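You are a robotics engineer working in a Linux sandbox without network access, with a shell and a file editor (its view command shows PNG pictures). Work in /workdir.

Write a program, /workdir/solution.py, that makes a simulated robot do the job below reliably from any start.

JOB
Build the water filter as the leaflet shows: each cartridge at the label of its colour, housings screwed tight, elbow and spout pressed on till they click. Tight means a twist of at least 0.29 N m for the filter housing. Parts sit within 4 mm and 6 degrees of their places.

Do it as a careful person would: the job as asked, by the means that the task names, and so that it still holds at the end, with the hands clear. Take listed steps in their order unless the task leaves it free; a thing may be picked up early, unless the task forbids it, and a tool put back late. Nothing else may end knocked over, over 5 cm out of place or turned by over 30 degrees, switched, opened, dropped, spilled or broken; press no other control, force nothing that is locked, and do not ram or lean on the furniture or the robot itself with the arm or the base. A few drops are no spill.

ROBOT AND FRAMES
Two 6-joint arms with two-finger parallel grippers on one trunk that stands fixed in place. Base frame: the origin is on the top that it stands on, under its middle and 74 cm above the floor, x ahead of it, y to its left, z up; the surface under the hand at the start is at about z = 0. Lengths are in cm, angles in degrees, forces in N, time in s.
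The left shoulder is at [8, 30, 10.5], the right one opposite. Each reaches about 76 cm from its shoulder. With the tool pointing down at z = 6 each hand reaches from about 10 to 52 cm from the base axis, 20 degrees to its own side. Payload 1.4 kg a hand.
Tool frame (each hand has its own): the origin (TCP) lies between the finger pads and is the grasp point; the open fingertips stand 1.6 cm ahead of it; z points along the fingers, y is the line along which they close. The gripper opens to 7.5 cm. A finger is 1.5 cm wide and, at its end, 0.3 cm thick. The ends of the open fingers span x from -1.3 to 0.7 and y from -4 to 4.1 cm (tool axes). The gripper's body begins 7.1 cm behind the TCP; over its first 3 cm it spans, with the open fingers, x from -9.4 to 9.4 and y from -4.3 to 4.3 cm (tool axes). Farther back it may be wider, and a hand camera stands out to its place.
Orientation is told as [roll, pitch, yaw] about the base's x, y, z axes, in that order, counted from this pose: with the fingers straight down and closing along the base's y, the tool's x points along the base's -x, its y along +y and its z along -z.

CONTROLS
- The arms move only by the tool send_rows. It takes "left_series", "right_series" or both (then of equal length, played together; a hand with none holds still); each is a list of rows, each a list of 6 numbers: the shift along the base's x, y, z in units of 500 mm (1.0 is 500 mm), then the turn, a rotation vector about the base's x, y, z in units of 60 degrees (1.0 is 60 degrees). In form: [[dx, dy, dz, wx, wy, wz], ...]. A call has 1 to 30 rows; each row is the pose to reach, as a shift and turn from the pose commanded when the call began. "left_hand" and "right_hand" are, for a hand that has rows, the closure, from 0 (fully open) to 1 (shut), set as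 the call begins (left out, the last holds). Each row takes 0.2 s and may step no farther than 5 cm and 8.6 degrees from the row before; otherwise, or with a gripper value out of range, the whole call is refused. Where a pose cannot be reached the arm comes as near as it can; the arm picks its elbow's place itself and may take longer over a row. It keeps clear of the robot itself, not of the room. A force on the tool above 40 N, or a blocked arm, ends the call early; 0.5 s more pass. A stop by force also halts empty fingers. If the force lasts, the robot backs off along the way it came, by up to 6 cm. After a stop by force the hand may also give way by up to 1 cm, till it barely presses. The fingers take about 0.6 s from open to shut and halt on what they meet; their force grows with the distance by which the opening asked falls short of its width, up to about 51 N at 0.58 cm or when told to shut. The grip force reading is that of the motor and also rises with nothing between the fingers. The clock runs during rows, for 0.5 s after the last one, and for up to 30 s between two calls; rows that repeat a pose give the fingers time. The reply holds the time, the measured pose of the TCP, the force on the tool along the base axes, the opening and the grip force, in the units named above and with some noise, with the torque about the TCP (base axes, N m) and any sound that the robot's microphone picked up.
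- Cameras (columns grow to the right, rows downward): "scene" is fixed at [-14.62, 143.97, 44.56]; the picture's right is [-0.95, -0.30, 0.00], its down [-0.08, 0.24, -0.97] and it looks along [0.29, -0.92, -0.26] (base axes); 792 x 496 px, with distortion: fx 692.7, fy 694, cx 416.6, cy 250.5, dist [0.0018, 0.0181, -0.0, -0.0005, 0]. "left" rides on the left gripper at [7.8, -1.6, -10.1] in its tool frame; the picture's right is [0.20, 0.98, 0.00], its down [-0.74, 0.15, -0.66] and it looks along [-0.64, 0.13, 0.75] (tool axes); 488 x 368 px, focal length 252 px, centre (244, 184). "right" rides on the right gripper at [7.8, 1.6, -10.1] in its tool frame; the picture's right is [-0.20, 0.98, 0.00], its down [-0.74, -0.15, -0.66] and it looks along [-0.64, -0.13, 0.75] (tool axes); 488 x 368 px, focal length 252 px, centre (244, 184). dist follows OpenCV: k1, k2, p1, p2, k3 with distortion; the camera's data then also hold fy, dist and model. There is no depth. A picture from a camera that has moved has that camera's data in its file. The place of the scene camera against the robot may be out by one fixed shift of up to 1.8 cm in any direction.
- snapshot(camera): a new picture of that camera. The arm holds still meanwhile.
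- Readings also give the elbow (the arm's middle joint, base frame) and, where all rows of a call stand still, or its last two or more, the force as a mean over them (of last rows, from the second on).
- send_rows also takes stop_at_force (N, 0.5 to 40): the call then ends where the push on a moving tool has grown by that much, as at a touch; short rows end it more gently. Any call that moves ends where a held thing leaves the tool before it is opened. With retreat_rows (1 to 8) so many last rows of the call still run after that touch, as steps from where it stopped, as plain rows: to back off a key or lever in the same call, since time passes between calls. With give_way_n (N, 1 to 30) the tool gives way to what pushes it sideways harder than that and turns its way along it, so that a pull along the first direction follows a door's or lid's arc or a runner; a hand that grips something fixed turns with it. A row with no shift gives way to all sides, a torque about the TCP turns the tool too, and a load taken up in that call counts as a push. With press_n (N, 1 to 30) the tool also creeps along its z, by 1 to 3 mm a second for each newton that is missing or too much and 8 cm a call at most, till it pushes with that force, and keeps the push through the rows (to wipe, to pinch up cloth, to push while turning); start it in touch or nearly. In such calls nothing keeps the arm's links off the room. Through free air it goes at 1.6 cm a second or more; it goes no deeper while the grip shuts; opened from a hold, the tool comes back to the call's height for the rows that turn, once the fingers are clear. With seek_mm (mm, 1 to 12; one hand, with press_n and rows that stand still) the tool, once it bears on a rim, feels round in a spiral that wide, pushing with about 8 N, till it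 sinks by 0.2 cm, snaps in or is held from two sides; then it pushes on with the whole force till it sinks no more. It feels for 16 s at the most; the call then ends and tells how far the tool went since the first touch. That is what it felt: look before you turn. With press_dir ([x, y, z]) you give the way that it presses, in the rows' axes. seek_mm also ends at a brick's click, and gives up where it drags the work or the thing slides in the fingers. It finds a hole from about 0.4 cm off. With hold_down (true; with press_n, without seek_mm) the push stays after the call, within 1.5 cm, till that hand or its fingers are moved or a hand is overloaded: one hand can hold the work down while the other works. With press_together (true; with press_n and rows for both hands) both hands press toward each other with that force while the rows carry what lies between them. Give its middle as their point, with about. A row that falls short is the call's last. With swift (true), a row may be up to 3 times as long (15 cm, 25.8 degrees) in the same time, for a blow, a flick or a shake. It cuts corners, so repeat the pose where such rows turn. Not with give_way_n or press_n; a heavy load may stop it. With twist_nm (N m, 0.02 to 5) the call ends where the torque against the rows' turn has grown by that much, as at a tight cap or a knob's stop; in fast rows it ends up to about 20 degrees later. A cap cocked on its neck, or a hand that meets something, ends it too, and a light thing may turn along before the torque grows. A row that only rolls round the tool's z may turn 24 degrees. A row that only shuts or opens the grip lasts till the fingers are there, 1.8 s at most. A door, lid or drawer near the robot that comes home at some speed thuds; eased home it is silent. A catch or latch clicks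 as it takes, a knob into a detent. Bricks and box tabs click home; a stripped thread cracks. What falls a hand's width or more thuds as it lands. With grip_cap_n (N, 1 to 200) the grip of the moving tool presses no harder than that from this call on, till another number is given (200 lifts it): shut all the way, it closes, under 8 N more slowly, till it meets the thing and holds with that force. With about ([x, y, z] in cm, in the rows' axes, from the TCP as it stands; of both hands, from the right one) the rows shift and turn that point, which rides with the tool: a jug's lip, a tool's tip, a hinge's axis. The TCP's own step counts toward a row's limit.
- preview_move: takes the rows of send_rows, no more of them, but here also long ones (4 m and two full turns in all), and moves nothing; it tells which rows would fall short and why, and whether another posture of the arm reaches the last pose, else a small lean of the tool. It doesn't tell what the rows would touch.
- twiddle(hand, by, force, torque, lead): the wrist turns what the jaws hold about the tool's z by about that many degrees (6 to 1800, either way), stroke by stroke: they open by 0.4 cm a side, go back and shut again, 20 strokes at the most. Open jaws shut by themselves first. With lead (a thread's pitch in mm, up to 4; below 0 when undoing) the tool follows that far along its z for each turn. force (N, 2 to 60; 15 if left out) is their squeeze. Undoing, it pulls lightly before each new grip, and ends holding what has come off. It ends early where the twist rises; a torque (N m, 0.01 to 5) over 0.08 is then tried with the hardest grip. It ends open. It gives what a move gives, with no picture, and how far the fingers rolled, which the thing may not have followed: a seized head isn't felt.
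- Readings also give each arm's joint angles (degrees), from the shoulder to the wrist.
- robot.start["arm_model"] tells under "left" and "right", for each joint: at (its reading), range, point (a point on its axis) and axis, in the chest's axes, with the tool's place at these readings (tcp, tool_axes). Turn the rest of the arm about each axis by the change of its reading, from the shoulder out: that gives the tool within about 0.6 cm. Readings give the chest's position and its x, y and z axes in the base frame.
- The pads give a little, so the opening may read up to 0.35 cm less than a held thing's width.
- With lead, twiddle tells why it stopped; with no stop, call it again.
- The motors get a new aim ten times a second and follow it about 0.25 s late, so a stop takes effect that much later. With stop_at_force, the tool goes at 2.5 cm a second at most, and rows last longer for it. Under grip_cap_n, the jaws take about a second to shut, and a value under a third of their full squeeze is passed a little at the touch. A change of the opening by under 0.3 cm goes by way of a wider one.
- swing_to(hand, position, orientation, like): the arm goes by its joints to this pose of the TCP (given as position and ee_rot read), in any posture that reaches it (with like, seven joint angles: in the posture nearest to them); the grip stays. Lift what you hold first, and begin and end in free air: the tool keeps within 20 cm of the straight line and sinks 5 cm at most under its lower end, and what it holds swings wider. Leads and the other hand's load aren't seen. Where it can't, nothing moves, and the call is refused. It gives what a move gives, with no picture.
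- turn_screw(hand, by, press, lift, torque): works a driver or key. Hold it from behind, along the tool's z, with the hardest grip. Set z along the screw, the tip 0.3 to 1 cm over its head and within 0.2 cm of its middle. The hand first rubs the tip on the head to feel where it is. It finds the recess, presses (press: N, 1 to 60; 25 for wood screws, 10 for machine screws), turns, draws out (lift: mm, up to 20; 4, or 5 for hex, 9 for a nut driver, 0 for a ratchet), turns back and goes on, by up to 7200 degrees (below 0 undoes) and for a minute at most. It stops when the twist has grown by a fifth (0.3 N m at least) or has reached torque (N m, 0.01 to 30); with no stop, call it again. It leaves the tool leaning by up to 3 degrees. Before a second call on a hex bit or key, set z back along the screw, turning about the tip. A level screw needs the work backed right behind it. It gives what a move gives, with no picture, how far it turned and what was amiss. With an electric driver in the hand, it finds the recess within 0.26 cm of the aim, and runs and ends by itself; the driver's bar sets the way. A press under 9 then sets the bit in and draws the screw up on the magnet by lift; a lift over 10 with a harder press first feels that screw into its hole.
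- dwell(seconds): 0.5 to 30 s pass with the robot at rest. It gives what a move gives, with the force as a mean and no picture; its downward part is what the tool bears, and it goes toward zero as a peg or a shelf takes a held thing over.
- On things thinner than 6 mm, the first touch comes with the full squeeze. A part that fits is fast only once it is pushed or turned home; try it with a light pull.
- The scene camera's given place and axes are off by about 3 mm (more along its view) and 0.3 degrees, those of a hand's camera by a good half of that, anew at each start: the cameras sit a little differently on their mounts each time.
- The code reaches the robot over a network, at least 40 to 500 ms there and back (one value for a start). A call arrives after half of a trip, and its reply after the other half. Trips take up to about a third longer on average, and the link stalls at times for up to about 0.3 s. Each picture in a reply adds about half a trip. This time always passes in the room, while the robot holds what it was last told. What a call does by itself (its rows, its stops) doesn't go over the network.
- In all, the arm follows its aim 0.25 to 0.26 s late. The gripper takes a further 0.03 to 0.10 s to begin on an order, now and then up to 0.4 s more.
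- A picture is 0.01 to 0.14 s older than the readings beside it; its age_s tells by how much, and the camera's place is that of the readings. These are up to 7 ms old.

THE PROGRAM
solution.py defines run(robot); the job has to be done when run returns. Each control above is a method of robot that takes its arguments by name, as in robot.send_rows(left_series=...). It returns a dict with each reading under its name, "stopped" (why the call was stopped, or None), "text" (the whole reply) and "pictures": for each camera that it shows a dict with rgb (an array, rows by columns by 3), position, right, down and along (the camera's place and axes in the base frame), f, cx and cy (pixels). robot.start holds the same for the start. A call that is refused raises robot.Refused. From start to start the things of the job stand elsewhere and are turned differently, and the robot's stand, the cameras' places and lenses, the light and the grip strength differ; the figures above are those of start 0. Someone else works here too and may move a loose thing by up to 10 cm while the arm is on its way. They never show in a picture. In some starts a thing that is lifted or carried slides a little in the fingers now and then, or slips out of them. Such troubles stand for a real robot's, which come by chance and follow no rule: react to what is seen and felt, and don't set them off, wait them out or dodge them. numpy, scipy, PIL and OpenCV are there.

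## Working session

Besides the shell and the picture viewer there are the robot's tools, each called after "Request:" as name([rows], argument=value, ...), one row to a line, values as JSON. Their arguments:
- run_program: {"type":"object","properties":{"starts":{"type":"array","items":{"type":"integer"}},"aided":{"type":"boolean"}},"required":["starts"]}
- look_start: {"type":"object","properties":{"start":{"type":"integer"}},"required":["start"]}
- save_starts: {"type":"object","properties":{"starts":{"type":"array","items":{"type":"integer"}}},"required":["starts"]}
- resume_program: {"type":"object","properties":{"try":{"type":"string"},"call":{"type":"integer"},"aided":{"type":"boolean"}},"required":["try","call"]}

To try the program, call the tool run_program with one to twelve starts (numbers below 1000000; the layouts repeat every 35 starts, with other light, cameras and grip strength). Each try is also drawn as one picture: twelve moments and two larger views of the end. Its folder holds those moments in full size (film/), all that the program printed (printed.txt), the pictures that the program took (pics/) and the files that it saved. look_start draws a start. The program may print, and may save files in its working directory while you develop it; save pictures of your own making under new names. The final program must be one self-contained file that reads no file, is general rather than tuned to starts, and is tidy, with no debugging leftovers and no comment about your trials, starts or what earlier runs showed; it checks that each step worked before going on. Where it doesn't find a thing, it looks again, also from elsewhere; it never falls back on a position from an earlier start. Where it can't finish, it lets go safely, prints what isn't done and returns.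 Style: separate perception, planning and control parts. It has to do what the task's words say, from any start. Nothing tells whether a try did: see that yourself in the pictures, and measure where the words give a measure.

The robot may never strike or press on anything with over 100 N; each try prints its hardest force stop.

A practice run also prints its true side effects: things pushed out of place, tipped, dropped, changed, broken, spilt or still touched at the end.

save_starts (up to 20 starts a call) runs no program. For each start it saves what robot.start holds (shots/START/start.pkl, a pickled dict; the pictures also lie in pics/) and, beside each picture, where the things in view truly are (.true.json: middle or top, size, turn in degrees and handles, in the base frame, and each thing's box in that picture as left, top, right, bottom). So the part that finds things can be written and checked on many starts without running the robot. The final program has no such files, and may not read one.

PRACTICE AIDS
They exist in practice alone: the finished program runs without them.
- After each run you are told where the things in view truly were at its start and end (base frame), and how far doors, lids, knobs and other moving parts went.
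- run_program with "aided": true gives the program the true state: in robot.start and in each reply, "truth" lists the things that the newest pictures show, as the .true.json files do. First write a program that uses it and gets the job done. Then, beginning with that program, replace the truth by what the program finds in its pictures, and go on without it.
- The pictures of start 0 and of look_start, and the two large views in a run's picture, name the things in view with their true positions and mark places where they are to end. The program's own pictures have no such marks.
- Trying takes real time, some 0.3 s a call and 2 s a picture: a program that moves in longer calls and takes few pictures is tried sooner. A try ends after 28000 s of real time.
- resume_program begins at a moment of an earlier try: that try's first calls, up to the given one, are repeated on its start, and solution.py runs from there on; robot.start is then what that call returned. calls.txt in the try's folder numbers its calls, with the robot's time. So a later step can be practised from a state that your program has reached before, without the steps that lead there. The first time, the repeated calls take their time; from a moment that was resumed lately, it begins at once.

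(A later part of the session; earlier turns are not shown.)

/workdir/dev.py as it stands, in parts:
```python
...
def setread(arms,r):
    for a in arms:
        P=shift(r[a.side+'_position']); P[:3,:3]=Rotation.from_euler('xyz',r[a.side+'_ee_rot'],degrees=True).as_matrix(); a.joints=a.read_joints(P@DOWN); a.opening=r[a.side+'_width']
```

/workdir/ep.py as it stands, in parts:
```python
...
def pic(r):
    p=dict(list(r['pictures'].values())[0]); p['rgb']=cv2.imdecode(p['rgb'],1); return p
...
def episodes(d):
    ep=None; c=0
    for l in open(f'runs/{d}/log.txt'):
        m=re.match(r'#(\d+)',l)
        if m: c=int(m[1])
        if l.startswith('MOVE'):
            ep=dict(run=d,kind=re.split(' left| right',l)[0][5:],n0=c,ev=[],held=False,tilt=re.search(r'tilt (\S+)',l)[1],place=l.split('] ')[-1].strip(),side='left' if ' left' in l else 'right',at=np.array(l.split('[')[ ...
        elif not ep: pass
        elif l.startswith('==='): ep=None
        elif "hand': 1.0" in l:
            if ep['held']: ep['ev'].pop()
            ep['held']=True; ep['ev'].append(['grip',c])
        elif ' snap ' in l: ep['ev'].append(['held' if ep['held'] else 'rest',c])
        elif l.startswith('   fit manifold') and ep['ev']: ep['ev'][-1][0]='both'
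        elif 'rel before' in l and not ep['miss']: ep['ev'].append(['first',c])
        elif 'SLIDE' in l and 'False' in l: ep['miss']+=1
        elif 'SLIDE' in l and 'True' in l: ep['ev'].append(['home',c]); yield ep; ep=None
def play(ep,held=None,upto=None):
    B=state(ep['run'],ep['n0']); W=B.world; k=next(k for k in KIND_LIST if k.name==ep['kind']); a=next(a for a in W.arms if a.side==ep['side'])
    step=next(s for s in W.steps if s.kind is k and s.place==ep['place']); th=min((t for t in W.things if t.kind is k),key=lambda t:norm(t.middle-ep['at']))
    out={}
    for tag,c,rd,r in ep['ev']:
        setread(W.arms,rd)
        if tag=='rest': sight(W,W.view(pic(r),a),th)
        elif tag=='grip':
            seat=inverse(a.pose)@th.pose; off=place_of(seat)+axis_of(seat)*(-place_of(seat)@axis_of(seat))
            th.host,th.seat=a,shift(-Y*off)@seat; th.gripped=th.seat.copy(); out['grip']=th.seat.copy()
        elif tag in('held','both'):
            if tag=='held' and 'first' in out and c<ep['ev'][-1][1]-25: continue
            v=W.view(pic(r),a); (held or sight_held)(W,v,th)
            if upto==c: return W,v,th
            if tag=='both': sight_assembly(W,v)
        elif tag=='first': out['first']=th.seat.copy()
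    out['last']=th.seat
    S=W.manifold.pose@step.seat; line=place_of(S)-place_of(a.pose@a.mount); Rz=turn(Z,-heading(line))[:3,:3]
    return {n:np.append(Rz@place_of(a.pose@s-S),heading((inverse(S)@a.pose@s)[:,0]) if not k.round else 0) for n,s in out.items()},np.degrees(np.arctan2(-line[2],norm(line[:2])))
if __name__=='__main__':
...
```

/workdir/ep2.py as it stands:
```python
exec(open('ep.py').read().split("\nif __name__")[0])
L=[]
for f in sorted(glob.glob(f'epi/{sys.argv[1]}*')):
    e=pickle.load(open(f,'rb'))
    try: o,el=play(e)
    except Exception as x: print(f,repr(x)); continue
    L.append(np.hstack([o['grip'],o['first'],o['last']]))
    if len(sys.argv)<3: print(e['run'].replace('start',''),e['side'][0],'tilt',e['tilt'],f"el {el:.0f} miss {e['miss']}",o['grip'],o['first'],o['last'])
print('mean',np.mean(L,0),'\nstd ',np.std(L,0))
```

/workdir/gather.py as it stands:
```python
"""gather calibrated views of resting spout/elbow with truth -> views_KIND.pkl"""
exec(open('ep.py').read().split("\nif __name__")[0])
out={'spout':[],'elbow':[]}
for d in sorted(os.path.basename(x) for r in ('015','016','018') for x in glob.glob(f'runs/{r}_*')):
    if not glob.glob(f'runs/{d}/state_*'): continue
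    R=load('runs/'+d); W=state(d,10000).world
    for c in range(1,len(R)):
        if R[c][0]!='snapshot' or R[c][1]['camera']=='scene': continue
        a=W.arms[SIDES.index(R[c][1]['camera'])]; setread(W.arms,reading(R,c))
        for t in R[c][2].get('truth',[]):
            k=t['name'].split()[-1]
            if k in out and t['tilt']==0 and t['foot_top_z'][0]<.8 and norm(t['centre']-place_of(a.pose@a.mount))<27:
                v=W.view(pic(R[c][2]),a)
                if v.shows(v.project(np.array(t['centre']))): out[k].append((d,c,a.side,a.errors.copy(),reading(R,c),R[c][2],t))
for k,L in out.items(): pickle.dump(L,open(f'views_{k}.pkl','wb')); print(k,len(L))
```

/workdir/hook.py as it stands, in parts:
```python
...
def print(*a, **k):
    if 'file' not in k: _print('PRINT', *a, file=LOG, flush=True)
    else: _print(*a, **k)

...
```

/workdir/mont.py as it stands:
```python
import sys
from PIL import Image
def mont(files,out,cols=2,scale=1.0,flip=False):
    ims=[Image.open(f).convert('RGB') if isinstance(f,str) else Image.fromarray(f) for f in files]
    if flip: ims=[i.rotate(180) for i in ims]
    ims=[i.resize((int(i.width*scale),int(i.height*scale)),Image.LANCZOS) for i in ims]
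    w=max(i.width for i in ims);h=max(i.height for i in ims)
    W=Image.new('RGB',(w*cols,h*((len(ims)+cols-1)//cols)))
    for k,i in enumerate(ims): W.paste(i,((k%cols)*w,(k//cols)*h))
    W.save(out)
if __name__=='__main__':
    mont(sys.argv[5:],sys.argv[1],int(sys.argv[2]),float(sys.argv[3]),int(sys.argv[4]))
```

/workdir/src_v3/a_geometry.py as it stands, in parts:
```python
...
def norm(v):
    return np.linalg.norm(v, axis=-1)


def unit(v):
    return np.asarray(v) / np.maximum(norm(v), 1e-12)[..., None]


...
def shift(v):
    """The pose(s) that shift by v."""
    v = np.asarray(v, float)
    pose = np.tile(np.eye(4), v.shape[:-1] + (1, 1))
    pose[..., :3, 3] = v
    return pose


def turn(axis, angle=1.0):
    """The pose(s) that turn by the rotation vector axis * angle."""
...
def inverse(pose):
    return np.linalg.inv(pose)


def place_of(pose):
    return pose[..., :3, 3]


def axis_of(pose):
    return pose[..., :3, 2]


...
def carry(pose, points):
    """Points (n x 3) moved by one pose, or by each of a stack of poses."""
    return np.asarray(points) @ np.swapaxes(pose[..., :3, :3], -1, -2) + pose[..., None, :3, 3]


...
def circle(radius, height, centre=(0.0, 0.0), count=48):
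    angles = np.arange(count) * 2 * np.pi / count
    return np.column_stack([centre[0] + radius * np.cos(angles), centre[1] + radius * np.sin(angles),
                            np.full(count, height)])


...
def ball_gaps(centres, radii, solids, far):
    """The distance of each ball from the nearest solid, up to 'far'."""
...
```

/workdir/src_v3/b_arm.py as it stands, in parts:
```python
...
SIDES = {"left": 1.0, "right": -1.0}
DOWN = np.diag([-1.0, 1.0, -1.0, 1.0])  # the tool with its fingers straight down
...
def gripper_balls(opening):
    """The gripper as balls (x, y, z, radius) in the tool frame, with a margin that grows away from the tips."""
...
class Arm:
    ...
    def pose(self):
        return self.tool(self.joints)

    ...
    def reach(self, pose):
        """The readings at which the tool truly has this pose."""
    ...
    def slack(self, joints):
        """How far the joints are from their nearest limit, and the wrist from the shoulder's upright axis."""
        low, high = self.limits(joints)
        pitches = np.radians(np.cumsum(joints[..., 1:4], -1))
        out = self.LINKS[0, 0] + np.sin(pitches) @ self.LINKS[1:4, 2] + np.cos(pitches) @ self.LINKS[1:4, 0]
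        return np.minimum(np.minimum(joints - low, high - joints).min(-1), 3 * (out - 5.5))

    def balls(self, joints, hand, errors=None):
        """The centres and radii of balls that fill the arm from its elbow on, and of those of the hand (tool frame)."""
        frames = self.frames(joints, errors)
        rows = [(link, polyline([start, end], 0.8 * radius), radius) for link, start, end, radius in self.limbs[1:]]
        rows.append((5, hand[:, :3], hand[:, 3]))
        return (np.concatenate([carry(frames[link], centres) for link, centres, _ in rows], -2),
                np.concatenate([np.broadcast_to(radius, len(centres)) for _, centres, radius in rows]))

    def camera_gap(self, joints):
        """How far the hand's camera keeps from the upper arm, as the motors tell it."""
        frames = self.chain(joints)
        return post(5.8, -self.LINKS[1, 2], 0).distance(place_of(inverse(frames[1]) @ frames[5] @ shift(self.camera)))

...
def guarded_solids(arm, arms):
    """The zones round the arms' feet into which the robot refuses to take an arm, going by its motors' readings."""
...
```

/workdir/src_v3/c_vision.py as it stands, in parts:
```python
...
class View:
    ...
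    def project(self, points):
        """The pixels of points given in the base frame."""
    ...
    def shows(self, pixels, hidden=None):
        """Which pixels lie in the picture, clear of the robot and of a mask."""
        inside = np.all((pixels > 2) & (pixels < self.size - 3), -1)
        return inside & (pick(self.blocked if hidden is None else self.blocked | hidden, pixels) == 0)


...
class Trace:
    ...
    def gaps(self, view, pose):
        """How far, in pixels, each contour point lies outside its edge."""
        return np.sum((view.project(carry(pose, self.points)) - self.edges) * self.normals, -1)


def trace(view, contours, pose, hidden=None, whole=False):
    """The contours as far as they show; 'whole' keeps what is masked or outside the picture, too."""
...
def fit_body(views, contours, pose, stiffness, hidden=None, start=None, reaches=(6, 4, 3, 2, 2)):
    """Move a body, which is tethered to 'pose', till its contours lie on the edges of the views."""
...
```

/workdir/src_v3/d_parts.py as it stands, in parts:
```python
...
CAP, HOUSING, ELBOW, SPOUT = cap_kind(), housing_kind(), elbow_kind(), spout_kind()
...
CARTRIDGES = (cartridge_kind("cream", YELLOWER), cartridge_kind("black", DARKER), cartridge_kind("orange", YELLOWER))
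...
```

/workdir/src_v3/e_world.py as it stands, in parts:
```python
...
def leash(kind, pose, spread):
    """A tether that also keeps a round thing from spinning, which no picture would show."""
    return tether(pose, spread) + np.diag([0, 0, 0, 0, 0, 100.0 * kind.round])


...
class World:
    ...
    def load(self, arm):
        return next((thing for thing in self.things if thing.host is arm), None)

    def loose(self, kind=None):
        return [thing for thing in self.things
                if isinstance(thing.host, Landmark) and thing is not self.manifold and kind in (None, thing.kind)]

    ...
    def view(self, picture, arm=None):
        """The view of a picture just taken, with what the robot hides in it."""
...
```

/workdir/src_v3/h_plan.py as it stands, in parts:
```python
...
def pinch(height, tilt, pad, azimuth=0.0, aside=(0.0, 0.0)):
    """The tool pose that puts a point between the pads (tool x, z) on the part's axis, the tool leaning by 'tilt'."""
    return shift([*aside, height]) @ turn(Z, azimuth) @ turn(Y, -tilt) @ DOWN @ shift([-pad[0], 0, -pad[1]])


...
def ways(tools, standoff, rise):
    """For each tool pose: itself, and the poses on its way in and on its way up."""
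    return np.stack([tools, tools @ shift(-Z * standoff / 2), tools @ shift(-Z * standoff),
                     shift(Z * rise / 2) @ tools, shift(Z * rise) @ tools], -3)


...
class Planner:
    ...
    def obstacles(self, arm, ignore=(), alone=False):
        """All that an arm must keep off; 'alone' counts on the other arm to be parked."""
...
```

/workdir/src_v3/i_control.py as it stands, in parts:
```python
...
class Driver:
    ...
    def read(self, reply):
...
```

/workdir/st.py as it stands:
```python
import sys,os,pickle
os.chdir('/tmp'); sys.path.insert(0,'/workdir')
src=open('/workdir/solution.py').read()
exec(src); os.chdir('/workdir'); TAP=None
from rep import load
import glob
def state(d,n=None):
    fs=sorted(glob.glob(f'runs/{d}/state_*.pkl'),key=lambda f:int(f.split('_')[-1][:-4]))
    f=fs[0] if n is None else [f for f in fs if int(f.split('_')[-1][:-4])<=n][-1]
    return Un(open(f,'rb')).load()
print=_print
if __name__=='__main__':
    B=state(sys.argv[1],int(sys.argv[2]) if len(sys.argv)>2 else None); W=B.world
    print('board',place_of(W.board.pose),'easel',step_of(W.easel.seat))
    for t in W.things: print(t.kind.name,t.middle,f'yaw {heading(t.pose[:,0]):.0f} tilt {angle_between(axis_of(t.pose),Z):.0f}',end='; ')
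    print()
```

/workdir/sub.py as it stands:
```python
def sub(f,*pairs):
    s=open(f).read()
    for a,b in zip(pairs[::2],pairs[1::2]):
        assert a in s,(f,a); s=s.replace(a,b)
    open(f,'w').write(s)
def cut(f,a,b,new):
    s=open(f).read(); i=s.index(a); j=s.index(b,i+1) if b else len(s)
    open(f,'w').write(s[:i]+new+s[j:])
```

```bash
cd /workdir; sed -i "s/SIDES.index(/list(SIDES).index(/" gather.py; python gather.py; cat > q.py <<'EOF'
exec(open('ep.py').read().split("\nif __name__")[0])
from mont import mont
L=pickle.load(open('views_spout.pkl','rb')); W=state('018_start0',60).world; C=[]
for d,c,side,err,rd,r,t in L:
    a=W.arms[list(SIDES).index(side)]; a.errors=err; setread(W.arms,rd); v=W.view(pic(r),a)
    P=shift(t['centre'])@turn(Z,t['yaw'])@shift([0,2.05,-6.35]); e=carry(inverse(P),[v.eye])[0]-[0,-2,6]
    if v.shows(v.project(carry(P,np.array([[0,2,0],[0,-2,0],[0,0,13],[0,-6,13],[0,-6,8.]])))).all(): C.append((norm(e)/abs(unit(e)[0])**2,d,c,v,P))
C.sort(key=lambda x:x[0]); ims=[]
for s,d,c,v,P in C[:4]:
    f=fit_body([v],SPOUT.contours,P,leash(SPOUT,P,[.2,.2,.15,.1,.1,.1])); P=f.pose; print(s,d,c,f.support)
    S=40; ys,zs=np.meshgrid(np.arange(-6.8,2.3,1/S),np.arange(13.2,-.8,-1/S)); U=v.project(carry(P,np.stack([0*ys,ys,zs],-1).reshape(-1,3))).reshape(*ys.shape,2).astype(np.float32)
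    im=cv2.remap(v.rgb,U,None,cv2.INTER_CUBIC).clip(0,255).astype(np.uint8)
    tr=trace(v,SPOUT.contours,P); e=carry(inverse(P),[v.eye])[0]; q=tr.points+(e-tr.points)*(-tr.points[:,:1]/(e[0]-tr.points[:,:1]))
    for p in q: cv2.circle(im,(int(round((p[1]+6.8)*S)),int(round((13.2-p[2])*S))),1,(255,0,0),-1)
    ims.append(im)
mont(ims,'v/a.png',4)
EOF
python q.py
```

```text
spout 4
elbow 64
37.54968670870009 018_start13 599 0.7550223484316619
74.09060311426713 018_start13 597 0.7770260915356824
```

View /workdir/v/a.png

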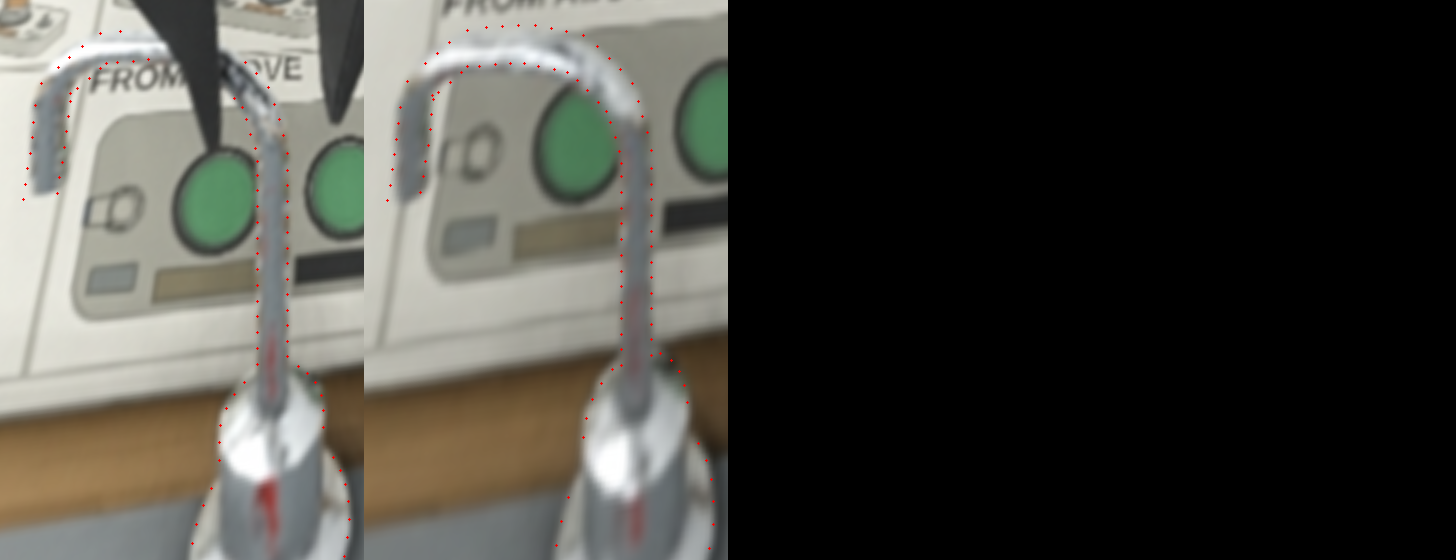

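```bash
cd /workdir; cat tp; cat q3.py; cat > q.py <<'EOF'
exec(open('ep.py').read().split("\nif __name__")[0])
for d,n in (('018_start13',594),('018_start2',670)):
    B=state(d,n); W=B.world; P=B.planner; th=W.loose(SPOUT)[0]; S=W.manifold.pose@W.steps[-1].seat
    for a in W.arms:
        solids=P.obstacles(a,(th,),alone=True); hand=np.vstack([gripper_balls(2.4),gripper_balls(.8)])
        for az in (-90,90):
            o=[]
            for tilt in range(-60,61,10):
                T=ways(S@pinch(10.2,tilt,(-.2,.2),az,(0,-.2)),3.5,2.8); q=a.reach(T); sl=a.slack(q); g=P.gaps(a,q,hand,solids)[0]
                if sl.min()>-12: o.append(f'{tilt}:s{sl[0]:.0f}/{sl.min():.0f} g{g.min():.1f}#{g.min(0).argmin()}')
            print(d[4:],a.side,az,' '.join(o))
EOF
python q.py; sed -n '1,200p' src/b_arm.py
```

```text
#!/bin/bash
export OMP_NUM_THREADS=1 OPENBLAS_NUM_THREADS=1; echo "$@" | tr ' ' '\n' | timeout 575 xargs -P2 -n2 python tplan.py 2>&1 | sort -n
from q2 import *
def best(P,th,pose,gen,rise,n=4000,show=3):
    rng=np.random.default_rng(0); G=[gen(rng) for _ in range(n)]
    for arm in P.world.arms:
        T=np.array([ways(pose@g.pose,g.standoff,rise) for _,g in G]); q=arm.reach(T); sl=arm.slack(q).min(1); ok=np.flatnonzero(sl>-3)
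        if not len(ok): continue
        g0=G[0][1]; hand=np.vstack([gripper_balls(g0.opening),gripper_balls(g0.width)])
        gp=P.gaps(arm,q[ok].reshape(-1,6),hand,P.obstacles(arm,[th],alone=True))[0].min(1).reshape(-1,5).min(1); m=np.minimum(gp,sl[ok]/4)
        for i in np.argsort(-m)[:show]: print(' ',arm.side[0],(m>0).sum(),np.round(G[ok[i]][0],1),why(P,arm,th,pose,G[ok[i]][1],rise))
def gs(r):
    p=(r.uniform(7,10.2),r.uniform(-30,90),r.uniform(-180,0)); return p,Grasp(pinch(p[0],p[1],(0,.7),p[2]),.8,0,standoff=3.5)
def gc(r):
    p=(r.uniform(-50,40),r.uniform(0,360),r.uniform(-1,1)*SL); return p,Grasp(shift(Z*6.85)@turn(Z,p[1])@turn(X,p[2])@pinch(0,p[0],(0,.6)),3.8,0,standoff=3.2)
if __name__=='__main__':
  for s in (2,5,40):
    W=mkworld(s); P=Planner(W); th=W.loose(SPOUT)[0]; W.things=[W.manifold,th]+[Thing(HOUSING,W.manifold,shift([x,0,.5])) for x in BOSSES]
    print(s); best(P,th,W.manifold.pose@W.steps[-1].seat,gs,2.8)
  for s in (51,121):
    W=mkworld(s); P=Planner(W); th=W.loose(CARTRIDGES[2])[0]; W.things=[W.manifold,th]
    for SL in (0,20): print(s,SL); best(P,th,th.pose@turn(Z,-heading(th.pose[:,0])),gc,1.5,show=2)
start13 left -90 -60:s10/-2 g-4.3#6 -50:s13/2 g-2.6#7 -40:s13/4 g-0.6#31 -30:s12/3 g0.5#31 -20:s10/2 g0.9#81 -10:s8/-1 g0.9#81 0:s4/-5 g0.9#81 10:s-0/-10 g0.8#81
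start13 left 90 0:s1/-9 g0.9#80 10:s5/-4 g0.9#80 20:s8/-1 g0.9#82 30:s10/1 g0.9#80 40:s11/1 g0.9#80 50:s11/-1 g0.9#80 60:s7/-6 g-0.1#17
start13 right -90 -60:s-2/-11 g-6.1#9 -50:s2/-7 g-6.9#11 -40:s6/-3 g-6.5#12 -30:s8/-1 g-4.1#13 -20:s9/1 g-0.2#13 -10:s9/1 g0.9#81 0:s9/1 g0.9#81 10:s7/-1 g0.8#81 20:s3/-5 g0.8#81 30:s-1/-10 g0.8#81
start13 right 90 -40:s-3/-11 g0.8#82 -30:s1/-7 g0.8#82 -20:s5/-4 g0.8#80 -10:s7/-1 g0.8#80 0:s9/1 g0.9#80 10:s10/1 g0.9#80 20:s9/0 g0.9#82 30:s7/-2 g-0.4#19 40:s3/-7 g-1.1#19
start2 left -90 0:s-2/-10 g0.9#81 10:s2/-6 g0.8#81 20:s6/-3 g0.8#81 30:s8/-2 g0.8#81 40:s6/-10 g0.8#79
start2 left 90 
start2 right -90 
start2 right 90 -50:s-9/-9 g-3.1#31
from a_geometry import *
# ======================================================================================
# The robot's body
# ======================================================================================

SIDES = {"left": 1.0, "right": -1.0}
DOWN = np.diag([-1.0, 1.0, -1.0, 1.0])  # the tool with its fingers straight down
FULL_OPENING = 7.5

# Sections of a finger in the tool frame: z, least x, greatest x, thickness.
FINGER = ((1.6, -0.6, 0.7, 0.2), (-1.4, -2.6, 0.75, 0.65), (-5.2, -5.3, 0.8, 2.3), (-7.0, -9.4, 0.8, 2.3))
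# A finger's outline as its camera sees it, with y counted from its pad: down the inner edge and up the outer one.
FINGER_OUTLINE = np.array([[-4.43, 0, -4.5], [-3.54, 0, -2.5], [-1.59, 0, 0.3], [-0.5, 0, 1.48], [0.56, 0, 1.48],
                           [0.56, 0.24, 1.48], [0.75, 0.31, 0.3], [0.75, 0.5, -0.8], [0.75, 0.68, -1.6],
                           [0.75, 2.11, -5.0]])


def camera_mount(side):
    """The pose of a hand's camera in its tool frame."""
    s = SIDES[side]
    right, along = np.array([0.2032 * s, 0.9791, 0.0]), np.array([-0.6425, 0.1333 * s, 0.7546])
    return frame(right, np.cross(along, right), along, [7.77, -1.6 * s, -10.13])


def gripper_pieces(side, opening, ways=(-1, 1)):
    """The gripper, with its fingers on these sides of y, as convex clouds of points in the tool frame."""
    half, s = opening / 2, SIDES[side]
    pieces = [grid((-9.0, 0.2), (-4.3, 4.3), (-7.0, -9.0)),
              grid((-1.0, 0.7), (s * (half - 3.6), s * half), (-6.4, -7.1))]
    for way in ways:
        sections = [grid((low, high), (way * half, way * (half + thick)), [z]) for z, low, high, thick in FINGER]
        pieces += [np.vstack(pair) for pair in itertools.pairwise(sections)]
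    return pieces


def gripper_balls(opening):
    """The gripper as balls (x, y, z, radius) in the tool frame, with a margin that grows away from the tips."""
    balls = [(x, y, -7.6, 1.9) for x, y in grid(np.linspace(-8.2, -0.4, 5), np.linspace(-3.1, 3.1, 4))]
    for z in (1.35, 0.8, 0.0, -1.0, -2.2, -3.5, -5.0, -6.4):
        low, high, thick = (np.interp(-z, -np.array(FINGER)[:, 0], column) for column in np.array(FINGER).T[1:])
        across = np.linspace(low + thick / 2 + 0.1, high - thick / 2 - 0.1, 3 if z > -2 else 4)
        balls += [(x, way * (opening + thick) / 2, z, thick / 2 + 0.2 - 0.06 * z) for x, way in grid(across, (-1, 1))]
    return np.array(balls)


class Arm:
    """An arm's state and kinematics as its motors tell them, and the errors by which it truly lies elsewhere."""

    AXES = (Z, Y, Y, Y, -X, Z)
    LINKS = np.array([[2, 0, 0], [0, 0, 26.4], [-6, 0, 24.5], [0, 0, 7.4], [0, 0, 0], [4.4, 0, 16.63]])
    LOW = np.array([-143.0, -86.0, 27.0, -86.0, -86.0, -116.0])
    HIGH = np.array([143.0, 116.0, 170.0, 86.0, 86.0, 116.0])
    # Shift and tilt of the stand, offsets of the joints, their sag per N m, shift and turn of the hand.
    ERROR_SPREAD = np.array([1, 1, 0.7, 0.5, 0.5, 0.01, 1, 1, 1, 3, 3, 3, 0.1, 0.15, 0.4, 0.2, 0.2, 0.4, 0.3, 0.3, 0.3])

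    def __init__(self, side, base):
        self.side = side
        self.base = np.asarray(base, float)
        self.mount = camera_mount(side)
        self.errors = np.zeros(len(self.ERROR_SPREAD))
        self.joints = self.home = np.zeros(6)
        self.opening = FULL_OPENING
        self.camera = camera = [8.4, -1.7 * SIDES[side], -10.9]
        # Upper arm, elbow, forearm, wrist, gripper motor, camera and its stalk: link, two ends, radius.
        self.limbs = ((1, [0, 0, -19], [0, 0, -5], 4.6), (2, [6, 0, -24.5], [1.5, 0, -21.5], 6.0),
                      (2, [0, 0, -17], [0, 0, 0], 4.2), (3, [-3.5, 0, -7.4], [-6, 0, 0], 4.2),
                      (5, [-4.4, 0, -10], [-4.4, 0, -17], 3.7), (5, camera, np.add(camera, [0.3, 0, -0.3]), 2.3),
                      (5, [-1.5, 0, -12.5], camera, 1.3))

    @property
    def pose(self):
        return self.tool(self.joints)

    def chain(self, joints):
        """The frames at the ends of the six links, counted from the arm's base; the last is the tool's."""
        frames = [np.eye(4)]
        for axis, link, angle in zip(self.AXES, self.LINKS, np.moveaxis(joints, -1, 0)):
            frames.append(frames[-1] @ turn(axis, angle) @ shift(link))
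        return frames[1:]

    def solve(self, pose):
        """The joint angles of a tool pose counted from the arm's base; out of reach, the arm is straight."""
        wrist = carry(pose, [-self.LINKS[5]])[..., 0, :]
        yaw = heading(wrist)
        hand = turn(Z, -yaw) @ pose
        pitch = np.arctan2(hand[..., 0, 2], hand[..., 2, 2]) % (2 * np.pi)
        lean, roll = np.arcsin(np.clip(hand[..., 1, 2], -1, 1)), np.arctan2(hand[..., 1, 0], hand[..., 1, 1])
        out = norm(wrist[..., :2]) - self.LINKS[0, 0] - self.LINKS[3, 2] * np.sin(pitch)
        up = wrist[..., 2] - self.LINKS[3, 2] * np.cos(pitch)
        upper, fore = norm(self.LINKS[1:3])
        cosine = (out ** 2 + up ** 2 - upper ** 2 - fore ** 2) / (2 * upper * fore)
        bend = np.arccos(np.clip(cosine, -1, 1))
        shoulder = np.arctan2(out, up) - np.arctan2(fore * np.sin(bend), upper + fore * np.cos(bend))
        elbow = bend - np.arctan2(self.LINKS[2, 0], self.LINKS[2, 2])
        return np.stack([yaw, *np.degrees([shoulder, elbow, pitch - shoulder - elbow, lean, roll])], -1)

    def read_pose(self, joints):
        """The tool's pose as the motors tell it."""
        return shift(self.base) @ self.chain(joints)[-1]

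    def read_joints(self, pose):
        return self.solve(shift(-self.base) @ pose)

    @staticmethod
    def joint_errors(joints, errors):
        pitches = np.radians(np.cumsum(joints[..., 1:4], -1) - [0, 14, 0])
        moments = np.sin(pitches) * [7.5, 4.5, 1.3]
        sag = np.cumsum(moments[..., ::-1], -1)[..., ::-1] * errors[..., 12:15]
        return errors[..., 6:12] + sag @ np.eye(6)[1:4]

    def frames(self, joints, errors=None):
        """Where the links truly are at these readings."""
        errors = self.errors if errors is None else errors
        stand = shift(self.base) @ nudge(errors[..., :6])
        frames = [stand @ link for link in self.chain(joints + self.joint_errors(joints, errors))]
        return frames[:-1] + [frames[-1] @ nudge(errors[..., 15:])]

    def tool(self, joints, errors=None):
        """Where the tool truly is at these readings."""
        return self.frames(joints, errors)[-1]

    def reach(self, pose):
        """The readings at which the tool truly has this pose."""
        stand = shift(self.base) @ nudge(self.errors[:6])
        true = self.solve(inverse(stand) @ pose @ inverse(nudge(self.errors[15:])))
        joints = true
        for _ in range(3):
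            joints = true - self.joint_errors(joints, self.errors)
        return joints

    def limits(self, joints):
        """The least and greatest readings near a posture; the joints' true angles have to be in range, too."""
        ahead = self.read_joints(self.tool(joints)) - joints
        return self.LOW + np.maximum(0, -ahead - 1.5), self.HIGH - np.maximum(0, ahead - 1.5)

    def within(self, joints, beyond=0.0):
        """The posture with each joint brought into its range, or to so far beyond it."""
        low, high = self.limits(joints)
        return np.clip(joints, low - beyond, high + beyond)

    def slack(self, joints):
        """How far the joints are from their nearest limit, and the wrist from the shoulder's upright axis."""
        low, high = self.limits(joints)
        pitches = np.radians(np.cumsum(joints[..., 1:4], -1))
        out = self.LINKS[0, 0] + np.sin(pitches) @ self.LINKS[1:4, 2] + np.cos(pitches) @ self.LINKS[1:4, 0]
        return np.minimum(np.minimum(joints - low, high - joints).min(-1), 3 * (out - 5.5))

    def balls(self, joints, hand, errors=None):
        """The centres and radii of balls that fill the arm from its elbow on, and of those of the hand (tool frame)."""
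        frames = self.frames(joints, errors)
        rows = [(link, polyline([start, end], 0.8 * radius), radius) for link, start, end, radius in self.limbs[1:]]
        rows.append((5, hand[:, :3], hand[:, 3]))
        return (np.concatenate([carry(frames[link], centres) for link, centres, _ in rows], -2),
                np.concatenate([np.broadcast_to(radius, len(centres)) for _, centres, radius in rows]))

    def camera_gap(self, joints):
        """How far the hand's camera keeps from the upper arm, as the motors tell it."""
        frames = self.chain(joints)
        return post(5.8, -self.LINKS[1, 2], 0).distance(place_of(inverse(frames[1]) @ frames[5] @ shift(self.camera)))

    def solids(self, joints):
        """The arm without its gripper."""
        frames = self.frames(joints)
        solids = []
        for link, start, end, radius in self.limbs:
            extra = 0.7 * radius * unit(np.subtract(end, start))
            solids.append(rod(start - extra, end + extra, radius).moved(frames[link]))
        return solids

    def gripper(self, before_load=False):
        """The gripper's pieces, or only those that can come between its camera and what it holds."""
        ways = [way for way in (-1, 1) if not before_load or way * self.mount[1, 3] > self.opening / 2 - 0.1]
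        return [carry(self.pose, piece) for piece in gripper_pieces(self.side, self.opening, ways)]


def stand_solids(arms):
    """What never moves of the robot: the camera mast and the arms' feet."""
    solids = [post(5.3, 0, 4), post(4.5, 0, 10), rod([0, 0, 8], [-16.5, 0, 56], 2.8)]
    for arm in arms:
        foot = shift(arm.base * [1, 1, 0])
        solids += [block([-3.7, -10, 0], [3.7, 10, 0.3]).moved(foot), post(4.6, 0, 8).moved(foot),
                   post(5.6, 7, 15).moved(foot)]
    return solids


def guarded_solids(arm, arms):
    """The zones round the arms' feet into which the robot refuses to take an arm, going by its motors' readings."""
    solids = []
    for each in arms:
        more = 0.1 if each is arm else 0.8
        plate = block([-3.8 - more, -10.5 - more, -5], [3.8 + more, 10.5 + more, 5.5 + more], 3.5 + more)
        solids += [solid.moved(shift(each.base * [1, 1, 0])) for solid in (plate, post(5.8 + more, 0, 12.3 + more))]
    return solids
```

```bash
cd /workdir; W=190 ./ll 018_start16 383 412; cat > q.py <<'EOF'
exec(open('ep.py').read().split("\nif __name__")[0])
d='018_start16'; R=load('runs/'+d)
for c in range(240,258):
    r=R[c][2]
    if 'left_position' in r: print(c,r['left_joint angles'])
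    for t in r.get('truth',[]):
        if 'orange' in t['name'] and r.get('pictures'): print(c,t)
EOF
python q.py
```

```text
 fit orange cartridge sup 0.82 n 76 moved [ 0.07 0.05 -0.13] turn 0.5 tilt 15.2 err [ 0.2 -0.01 -0.14] ttilt 16 [-0.1,8.8]
#238 t344 l n4 [12.78,36.73,10.39] F [-1.1,2.0,2.3] w 5.4 0.1 
#239s fit orange cartridge sup 0.80 n 73 moved [0.02 0.02 0.1 ] turn 0.3 tilt 15.3 err [ 0.16 -0.04 0.06] ttilt 16 [-0.1,8.8]
#240 t345 l n4 [12.93,36.6,9.86] F [-0.1,0.2,0.8] w 5.4 0.1 left hand out of reach,approached as far as the arm can: row 3 (row 3: the arm would meet the robots body; short by 0.9 cm and 0.0
#241 t346 l n3 [12.94,36.59,9.86] F [-1.2,0.9,1.4] w 5.4 0.0 left hand out of reach,approached as far as the arm can: row 1 (row 1: the arm would meet the robots body; short by 1.2 cm and 0.
#242 t347 l n3 [12.94,36.59,9.86] F [-0.6,0.4,-0.2] w 5.4 0.0 left hand out of reach,approached as far as the arm can: row 1 (row 1: the arm would meet the robots body; short by 1.6 cm and 1
#243 t347 l n3 [12.94,36.58,9.86] F [-0.6,1.7,1.4] w 5.4 0.0 left hand out of reach,approached as far as the arm can: row 1 (row 1: the arm would meet the robots body; short by 1.6 cm and 1.
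#244 t348 l n4 [12.94,36.58,9.85] F [-1.0,0.6,1.2] w 5.4 0.0 left hand out of reach,approached as far as the arm can: row 1 (row 1: the arm would meet the robots body; short by 1.7 cm and 1.
#245 t349 l n4 [12.94,36.58,9.85] F [-1.2,1.2,0.4] w 5.4 0.0 left hand out of reach,approached as far as the arm can: row 1 (row 1: the arm would meet the robots body; short by 1.8 cm and 1.
#246 t350 l n4 [12.94,36.58,9.85] F [-0.6,0.5,0.1] w 5.4 0.0 left hand out of reach,approached as far as the arm can: row 1 (row 1: the arm would meet the robots body; short by 1.8 cm and 2.
#247 t351 l n4 [12.94,36.58,9.85] F [-1.8,0.6,0.9] w 5.4 0.0 left hand out of reach,approached as far as the arm can: row 1 (row 1: the arm would meet the robots body; short by 1.8 cm and 2.
#248 t353 l n3 {grip_cap_n: 30,left_hand: 1.0} [12.85,36.61,9.81] F [1.0,1.1,0.2] w 0.0 0.0 
#249 t354 l n2 {left_hand: 1.0} [12.87,36.61,9.81] F [-0.1,-0.9,0.3] w 0.0 0.1 
PRINT Trying again: the fingers have missed the orange cartridge.
#250 t355 l n3 {left_hand: 0.27} [12.88,36.61,9.79] F [-0.1,0.1,-0.6] w 5.38 0.0 
#251 t356 l n4 [13.22,36.95,11.69] F [1.2,-1.9,-2.5] w 5.38 0.1 the left upper arm leant on something,up to 8 N
=== ADVANCE orange cartridge 1 call 251 cpu 21
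 mem 242 MB wall 9
MOVE orange cartridge left tilt -20 cost 10.3 [13.36 35.86 4.46] -> [36. 34. 0.7] None
#252 t358 l n20 {left_hand: 0.27} [14.02,39.82,13.84] F [-1.4,0.8,0.2] w 5.38 0.1 the left upper arm leant on something,up to 41 N | hardest press of base,trunk or arm so far: 41 N | stops s
PRINT Trying again: the left arm was stopped in row 5 (left hand): the arm was blocked (upper arm on something outside); CM.
#253 t359 l n3 {left_hand: 0.27} [14.0,39.85,13.85] F [-1.6,-0.8,-1.1] w 5.38 0.0 the left upper arm leant on something,up to 35 N | hardest press of base,trunk or arm so far: 41 N | stops s
#254 t361 l n4 [13.72,41.45,16.38] F [2.1,-2.5,-2.7] w 5.38 0.1 the left upper arm leant on something,up to 26 N | hardest press of base,trunk or arm so far: 41 N | stops so far: 1
=== ADVANCE orange cartridge 1 call 254 cpu 22
 mem 242 MB wall 9
MOVE orange cartridge left tilt -20 cost 13.4 [13.36 35.86 4.46] -> [36. 34. 0.7] None
#255 t363 l n19 {left_hand: 0.27} [14.59,43.94,18.3] F [-0.8,0.0,0.1] w 5.38 0.0 the left upper arm leant on something,up to 39 N | hardest press of base,trunk or arm so far: 41 N | stops so
PRINT Trying again: the left arm was stopped in row 4 (left hand): the arm was blocked (upper arm on something outside); CM.
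#256 t364 l n3 {left_hand: 0.27} [14.55,43.98,18.31] F [-1.6,-1.6,-2.8] w 5.38 0.2 the left upper arm leant on something,up to 33 N | hardest press of base,trunk or arm so far: 41 N | stops 
240 [-79.0, -25.4, 0.0, 134.6, 80.0, 73.2, 10.2]
241 [-79.0, -25.4, 0.0, 134.6, 80.0, 73.2, 10.2]
242 [-79.0, -25.4, 0.0, 134.6, 80.0, 73.2, 10.2]
243 [-79.0, -25.4, 0.0, 134.6, 80.0, 73.2, 10.2]
244 [-79.0, -25.4, 0.0, 134.6, 80.0, 73.2, 10.2]
245 [-79.0, -25.4, 0.0, 134.6, 80.0, 73.2, 10.2]
246 [-79.0, -25.4, 0.0, 134.6, 80.0, 73.2, 10.2]
247 [-79.0, -25.4, 0.0, 134.7, 80.0, 73.2, 10.2]
248 [-79.1, -25.2, 0.0, 134.6, 80.0, 73.4, 10.0]
249 [-79.1, -25.2, 0.0, 134.6, 80.0, 73.4, 10.1]
250 [-79.0, -25.0, 0.0, 134.6, 80.0, 73.4, 10.1]
251 [-79.8, -22.9, 0.0, 130.0, 84.3, 71.8, 9.1]
252 [-77.2, -22.9, 0.0, 122.4, 83.4, 72.3, 8.1]
253 [-77.3, -22.9, 0.0, 122.4, 83.4, 72.4, 8.1]
254 [-79.5, -21.5, 0.0, 115.2, 86.6, 72.3, 6.0]
255 [-77.6, -20.7, 0.0, 109.3, 84.5, 72.7, 6.1]
256 [-77.8, -20.7, 0.0, 109.2, 84.5, 72.7, 6.1]
257 [-79.4, -19.3, 0.0, 102.2, 87.0, 72.1, 4.5]
```

View /workdir/runs/018_start16/film.png

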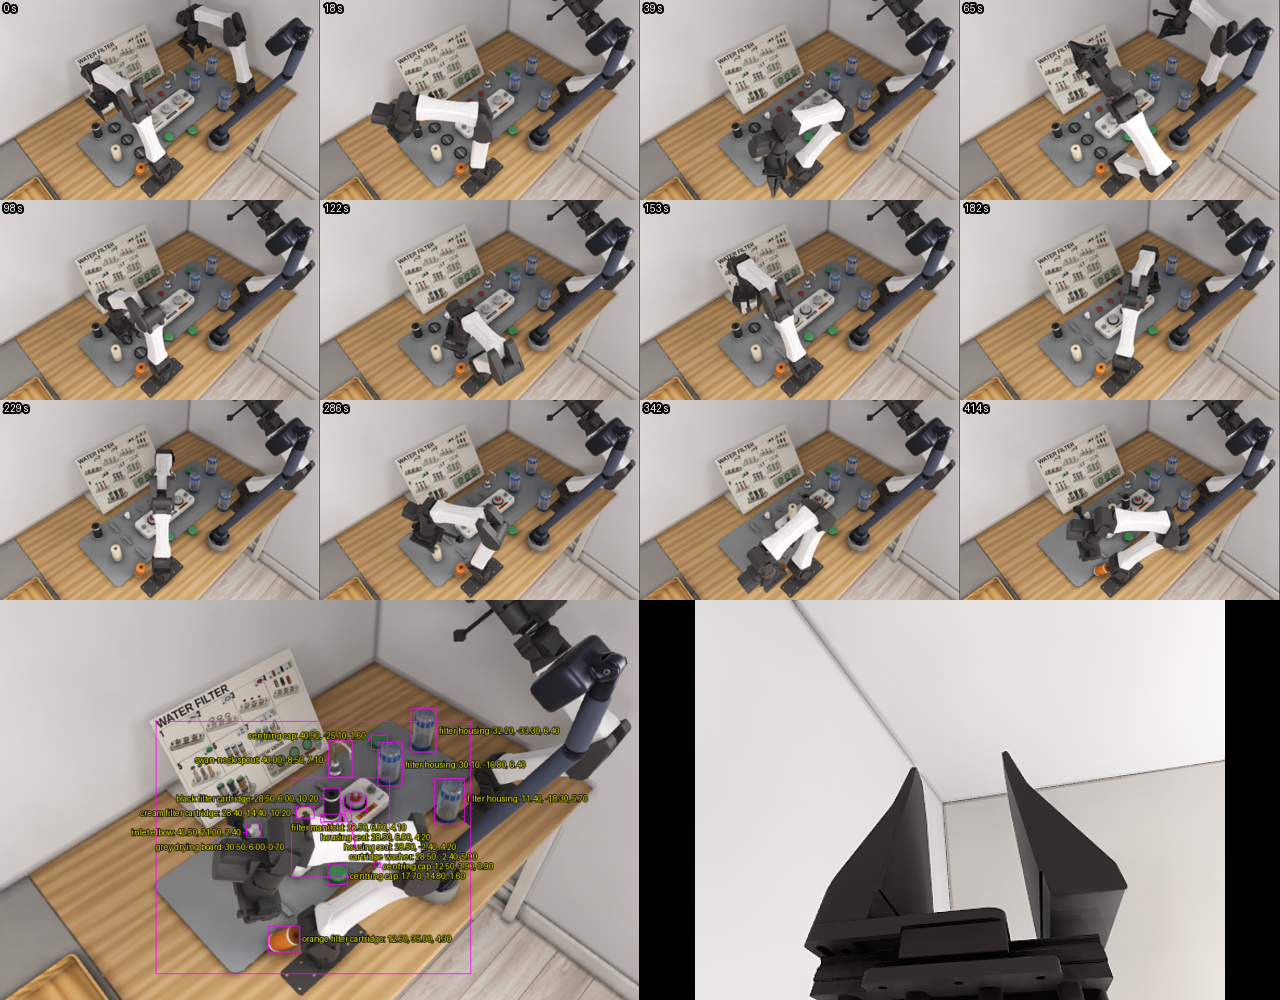

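```bash
cd /workdir; cat > q.py <<'EOF'
exec(open('ep.py').read().split("\nif __name__")[0])
d='018_start16'; R=load('runs/'+d); B=state(d,251); W=B.world; P=B.planner; a=W.arms[0]; th=W.loose(CARTRIDGES[2])[0]
def parts(q,op):
    hand=gripper_balls(op); g=ball_gaps(*a.balls(q,hand,0*a.errors),guarded_solids(a,W.arms),3.); c,r=a.balls(q,hand)
    return g[:,1:].min(1),a.camera_gap(q),ball_gaps(c,r,P.obstacles(a,[th],alone=True),3.).min(1)
for c in (238,240):
    setread(W.arms,R[c][2]); print(c,a.joints,place_of(a.pose),parts(a.joints[None],5.4))
print(th.middle,axis_of(th.pose),a.errors[:12])
rng=np.random.default_rng(0); n=40000
p=rng.uniform([5,-75,0,-12,0],[7.1,20,360,12,1.1],(n,5))
T=th.pose@shift(Z*p[:,:1])@turn(Z,p[:,2])@turn(X,p[:,3])@turn(Y,-p[:,1])@DOWN@shift(-X*p[:,4:]-Z*.7)
q=a.reach(T); ok=np.flatnonzero((a.slack(q)>0)&(a.camera_gap(q)>0)); 
q=a.reach(ways(T[ok],3.,1.5)); G=np.array(parts(q.reshape(-1,6),4.9)).reshape(3,-1,5).min(2); sl=a.slack(q).min(1); m=np.minimum(np.minimum(G[0],G[1]),np.minimum(G[2]*2,(sl+2.5)/2))
print(len(ok),(m>0).sum())
for i in np.argsort(-m)[:12]: print(p[ok[i]],G[:,i],round(sl[i]),q[i,0].round())
EOF
python q.py; ls runs/017*; cat exp*.py | grep -n preview | head -5
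```

```text
238 [ 79.85 -25.31 133.3   81.36 -16.77  -9.25] [11.8  37.17 10.25] (array([0.79]), array([1.48]), array([1.26]))
240 [ 79.05 -25.32 134.54  80.1  -16.75 -10.17] [11.96 37.04  9.73] (array([0.69]), array([1.49]), array([1.17]))
[13.36 35.86  4.46] [-0.26 -0.    0.96] [-0.73 -0.4  -0.05  0.28 -0.58  0.    0.08 -0.38 -0.64 -2.66  0.51  2.19]
15335 2318
[  6.17 -15.25 357.89 -11.71   0.88] [1.4  1.39 1.22] 3 [ 35. -22. 136.  76.  -9.  38.]
[  6.77 -19.12 355.86 -10.2    1.05] [1.35 1.37 1.45] 2 [ 30. -20. 134.  77.  -5.  35.]
[  6.73 -25.05 357.86 -11.5    1.  ] [1.32 1.38 1.67] 1 [ 28. -14. 132.  78.  -4.  32.]
[  6.67 -15.17 358.9  -11.19   0.83] [1.31 1.38 1.14] 2 [ 35. -23. 135.  77.  -9.  37.]
[  6.87 -28.27  59.53  11.85   0.97] [1.24 1.33 2.74] 0 [ 52.  -6. 130.  79.  -5. -10.]
[  7.05 -23.32  68.86   8.38   1.07] [1.21 1.33 2.48] 1 [ 60. -10. 131.  78.  -9.  -9.]
[  6.04 -24.81 356.54 -10.61   0.89] [1.33 1.16 1.69] 3 [ 27. -15. 134.  76.  -3.  32.]
[  6.91 -22.95  69.34   7.34   0.97] [1.13 1.16 2.39] 2 [ 61. -11. 132.  78. -10.  -9.]
[  6.99 -21.91  70.14  11.21   0.24] [1.12 1.71 1.64] 1 [ 58. -13. 133.  79.  -7. -14.]
[  5.24 -38.83  62.5   11.62   1.06] [1.12 1.89 2.88] 1 [ 54.   7. 128.  78.  -7.  -9.]
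[  6.99 -27.7   60.84  10.67   0.59] [1.25 1.12 2.32] 0 [ 54.  -8. 130.  80.  -6.  -9.]
[  6.79 -21.29  65.58   8.84   1.06] [1.11 1.12 2.68] 2 [ 57. -12. 132.  77.  -8.  -9.]
runs/017_start3:
calls.txt
film
film.png
pics
prev.pkl
printed.txt
solution.py

runs/017_start6:
calls.txt
film
film.png
pics
prev.pkl
printed.txt
solution.py
81:        try: r = robot.preview_move(**{f'{arm.side}_series': rows.round(6).tolist()})
```

```bash
cd /workdir; python - <<'EOF'
from sub import *
sub('ep.py',"""        elif 'rel before' in l and not ep['miss']: ep['ev'].append(['first',c])
""","""        elif 'rel before' in l:
            ep['press']=[]
            if not ep['miss']: ep['ev'].append(['first',c])
        elif 'stop_at_force' in l and 'press' in ep: ep['press'].append(c)
""","ep['ev'].append(['home',c]);","ep['ev'].append(['home',c]); ep['ev'].append(['in',ep['press'][min(1,len(ep['press'])-1)]]);",
"""        elif tag=='first': out['first']=th.seat.copy()
""","""        elif tag=='first': out['first']=th.seat.copy()
        elif tag=='home': zh=a.pose[2,3]
""","Rz@place_of(a.pose@s-S)","Rz@place_of(a.pose@s-S)+Z*(zh-a.pose[2,3])")
EOF
export OMP_NUM_THREADS=1; (python ep.py 0 016 018 & python ep.py 1 016 018; wait);  (python ep2.py cap q > /tmp/e.txt & python ep2.py spout > /tmp/s.txt; wait); cat /tmp/e.txt /tmp/s.txt; n=$(grep -n "MOVE elbow" runs/018_start2/log.txt | tail -1 | cut -d: -f1); W=140 ./ll 018_start2 $n $((n+55)) | grep "elbow"
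```

```text
epi/cap_018_start0_342.pkl AttributeError("'Thing' object has no attribute 'covariance'")
mean [ 0.8  -0.12  0.02  0.    0.85 -0.11 -0.03  0.    0.86 -0.11 -0.03  0.  ] 
std  [5.58 0.93 0.09 0.   5.57 0.93 0.06 0.   5.57 0.93 0.06 0.  ]
016_28 l tilt 30 el 55 miss 0 [ 0.01 -0.06  0.21  0.21] [0.01 0.01 0.05 0.22] [0.01 0.01 0.05 0.22]
018_0 l tilt 30 el 50 miss 21 [ 0.23 -0.06  0.14  1.4 ] [ 0.56 -0.05 -0.19  0.31] [ 0.59 -0.03 -0.42  0.24]
018_14 l tilt 45 el 43 miss 0 [-0.09 -0.08  0.    1.  ] [ 0.3  -0.   -0.13 -0.47] [ 0.3  -0.   -0.13 -0.47]
018_17 r tilt 15 el 61 miss 0 [ 0.07 -0.01 -0.03 -1.24] [ 0.04  0.04 -0.19 -0.79] [ 0.04  0.04 -0.19 -0.79]
018_22 l tilt 15 el 63 miss 0 [ 0.19 -0.02 -0.14  0.09] [ 0.01  0.04 -0.1   0.26] [ 0.01  0.04 -0.1   0.26]
018_25 l tilt 30 el 53 miss 7 [0.08 0.03 0.04 1.54] [ 0.26  0.02 -0.14  0.26] [ 0.25  0.02 -0.17 -0.12]
018_2 l tilt 25 el 52 miss 0 [ 0.06  0.01 -0.36 11.44] [-0.    0.06 -0.17  0.24] [-0.    0.06 -0.17  0.24]
018_30 r tilt 30 el 51 miss 24 [0.36 0.07 0.2  0.14] [ 0.62  0.07 -0.08 -0.05] [ 0.28  0.06 -0.34  0.03]
018_4 l tilt 30 el 53 miss 0 [ 0.11 -0.03  0.1  -0.74] [ 0.09 -0.01 -0.12  0.1 ] [ 0.09 -0.01 -0.12  0.1 ]
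018_5 l tilt 30 el 49 miss 7 [ 1.26 -0.16  0.22 -7.24] [ 1.02 -0.12  0.11 -0.03] [ 0.    0.13  0.3  -0.18]
018_8 r tilt 30 el 52 miss 0 [ 0.22 -0.03 -0.16 -0.29] [ 0.05  0.01 -0.19 -0.03] [ 0.05  0.01 -0.19 -0.03]
mean [ 0.23 -0.03  0.02  0.57  0.27  0.   -0.1   0.    0.15  0.03 -0.13 -0.05] 
std  [0.35 0.06 0.18 4.12 0.32 0.05 0.09 0.33 0.18 0.04 0.18 0.32]
MOVE elbow right tilt -10 cost 2.4 [16.26 -2.12 1.6 ] -> [31.19 2.58 4.31] IN
#628s fit elbow sup 0.81 n 37 moved [-0. 0.02 0.08] turn 0.3 tilt 0.2 err [0.14 0.05 0.07] ttilt 0 [0.0,3.4]
#630s fit elbow sup 0.70 n 36 moved [ 0.19 -0.02 0.2 ] turn 0.2 tilt 0.2 err [0.33 0.02 0.2 ] ttilt 0 [0.0,3.4]
#637s fit elbow sup 0.53 n 20 moved [-0.01 -0.04 0.03] turn 1.5 tilt 0.9 err [ 0.31 -0.11 0.28] ttilt 0 [2.2,5.7]
#640s fit elbow sup 0.56 n 21 moved [-0. 0. 0.06] turn 0.6 tilt 0.8 err [0.35 0.16 0.24] ttilt 2 [7.8,11.3]
#642s fit elbow sup 0.61 n 24 moved [ 0.09 -0.01 0.05] turn 1.9 tilt 1.3 err [0.2 0.37 0.3 ] ttilt 3 [7.8,11.3]
 SLIDE elbow True [ 0.09 -0.17 0.27]
```

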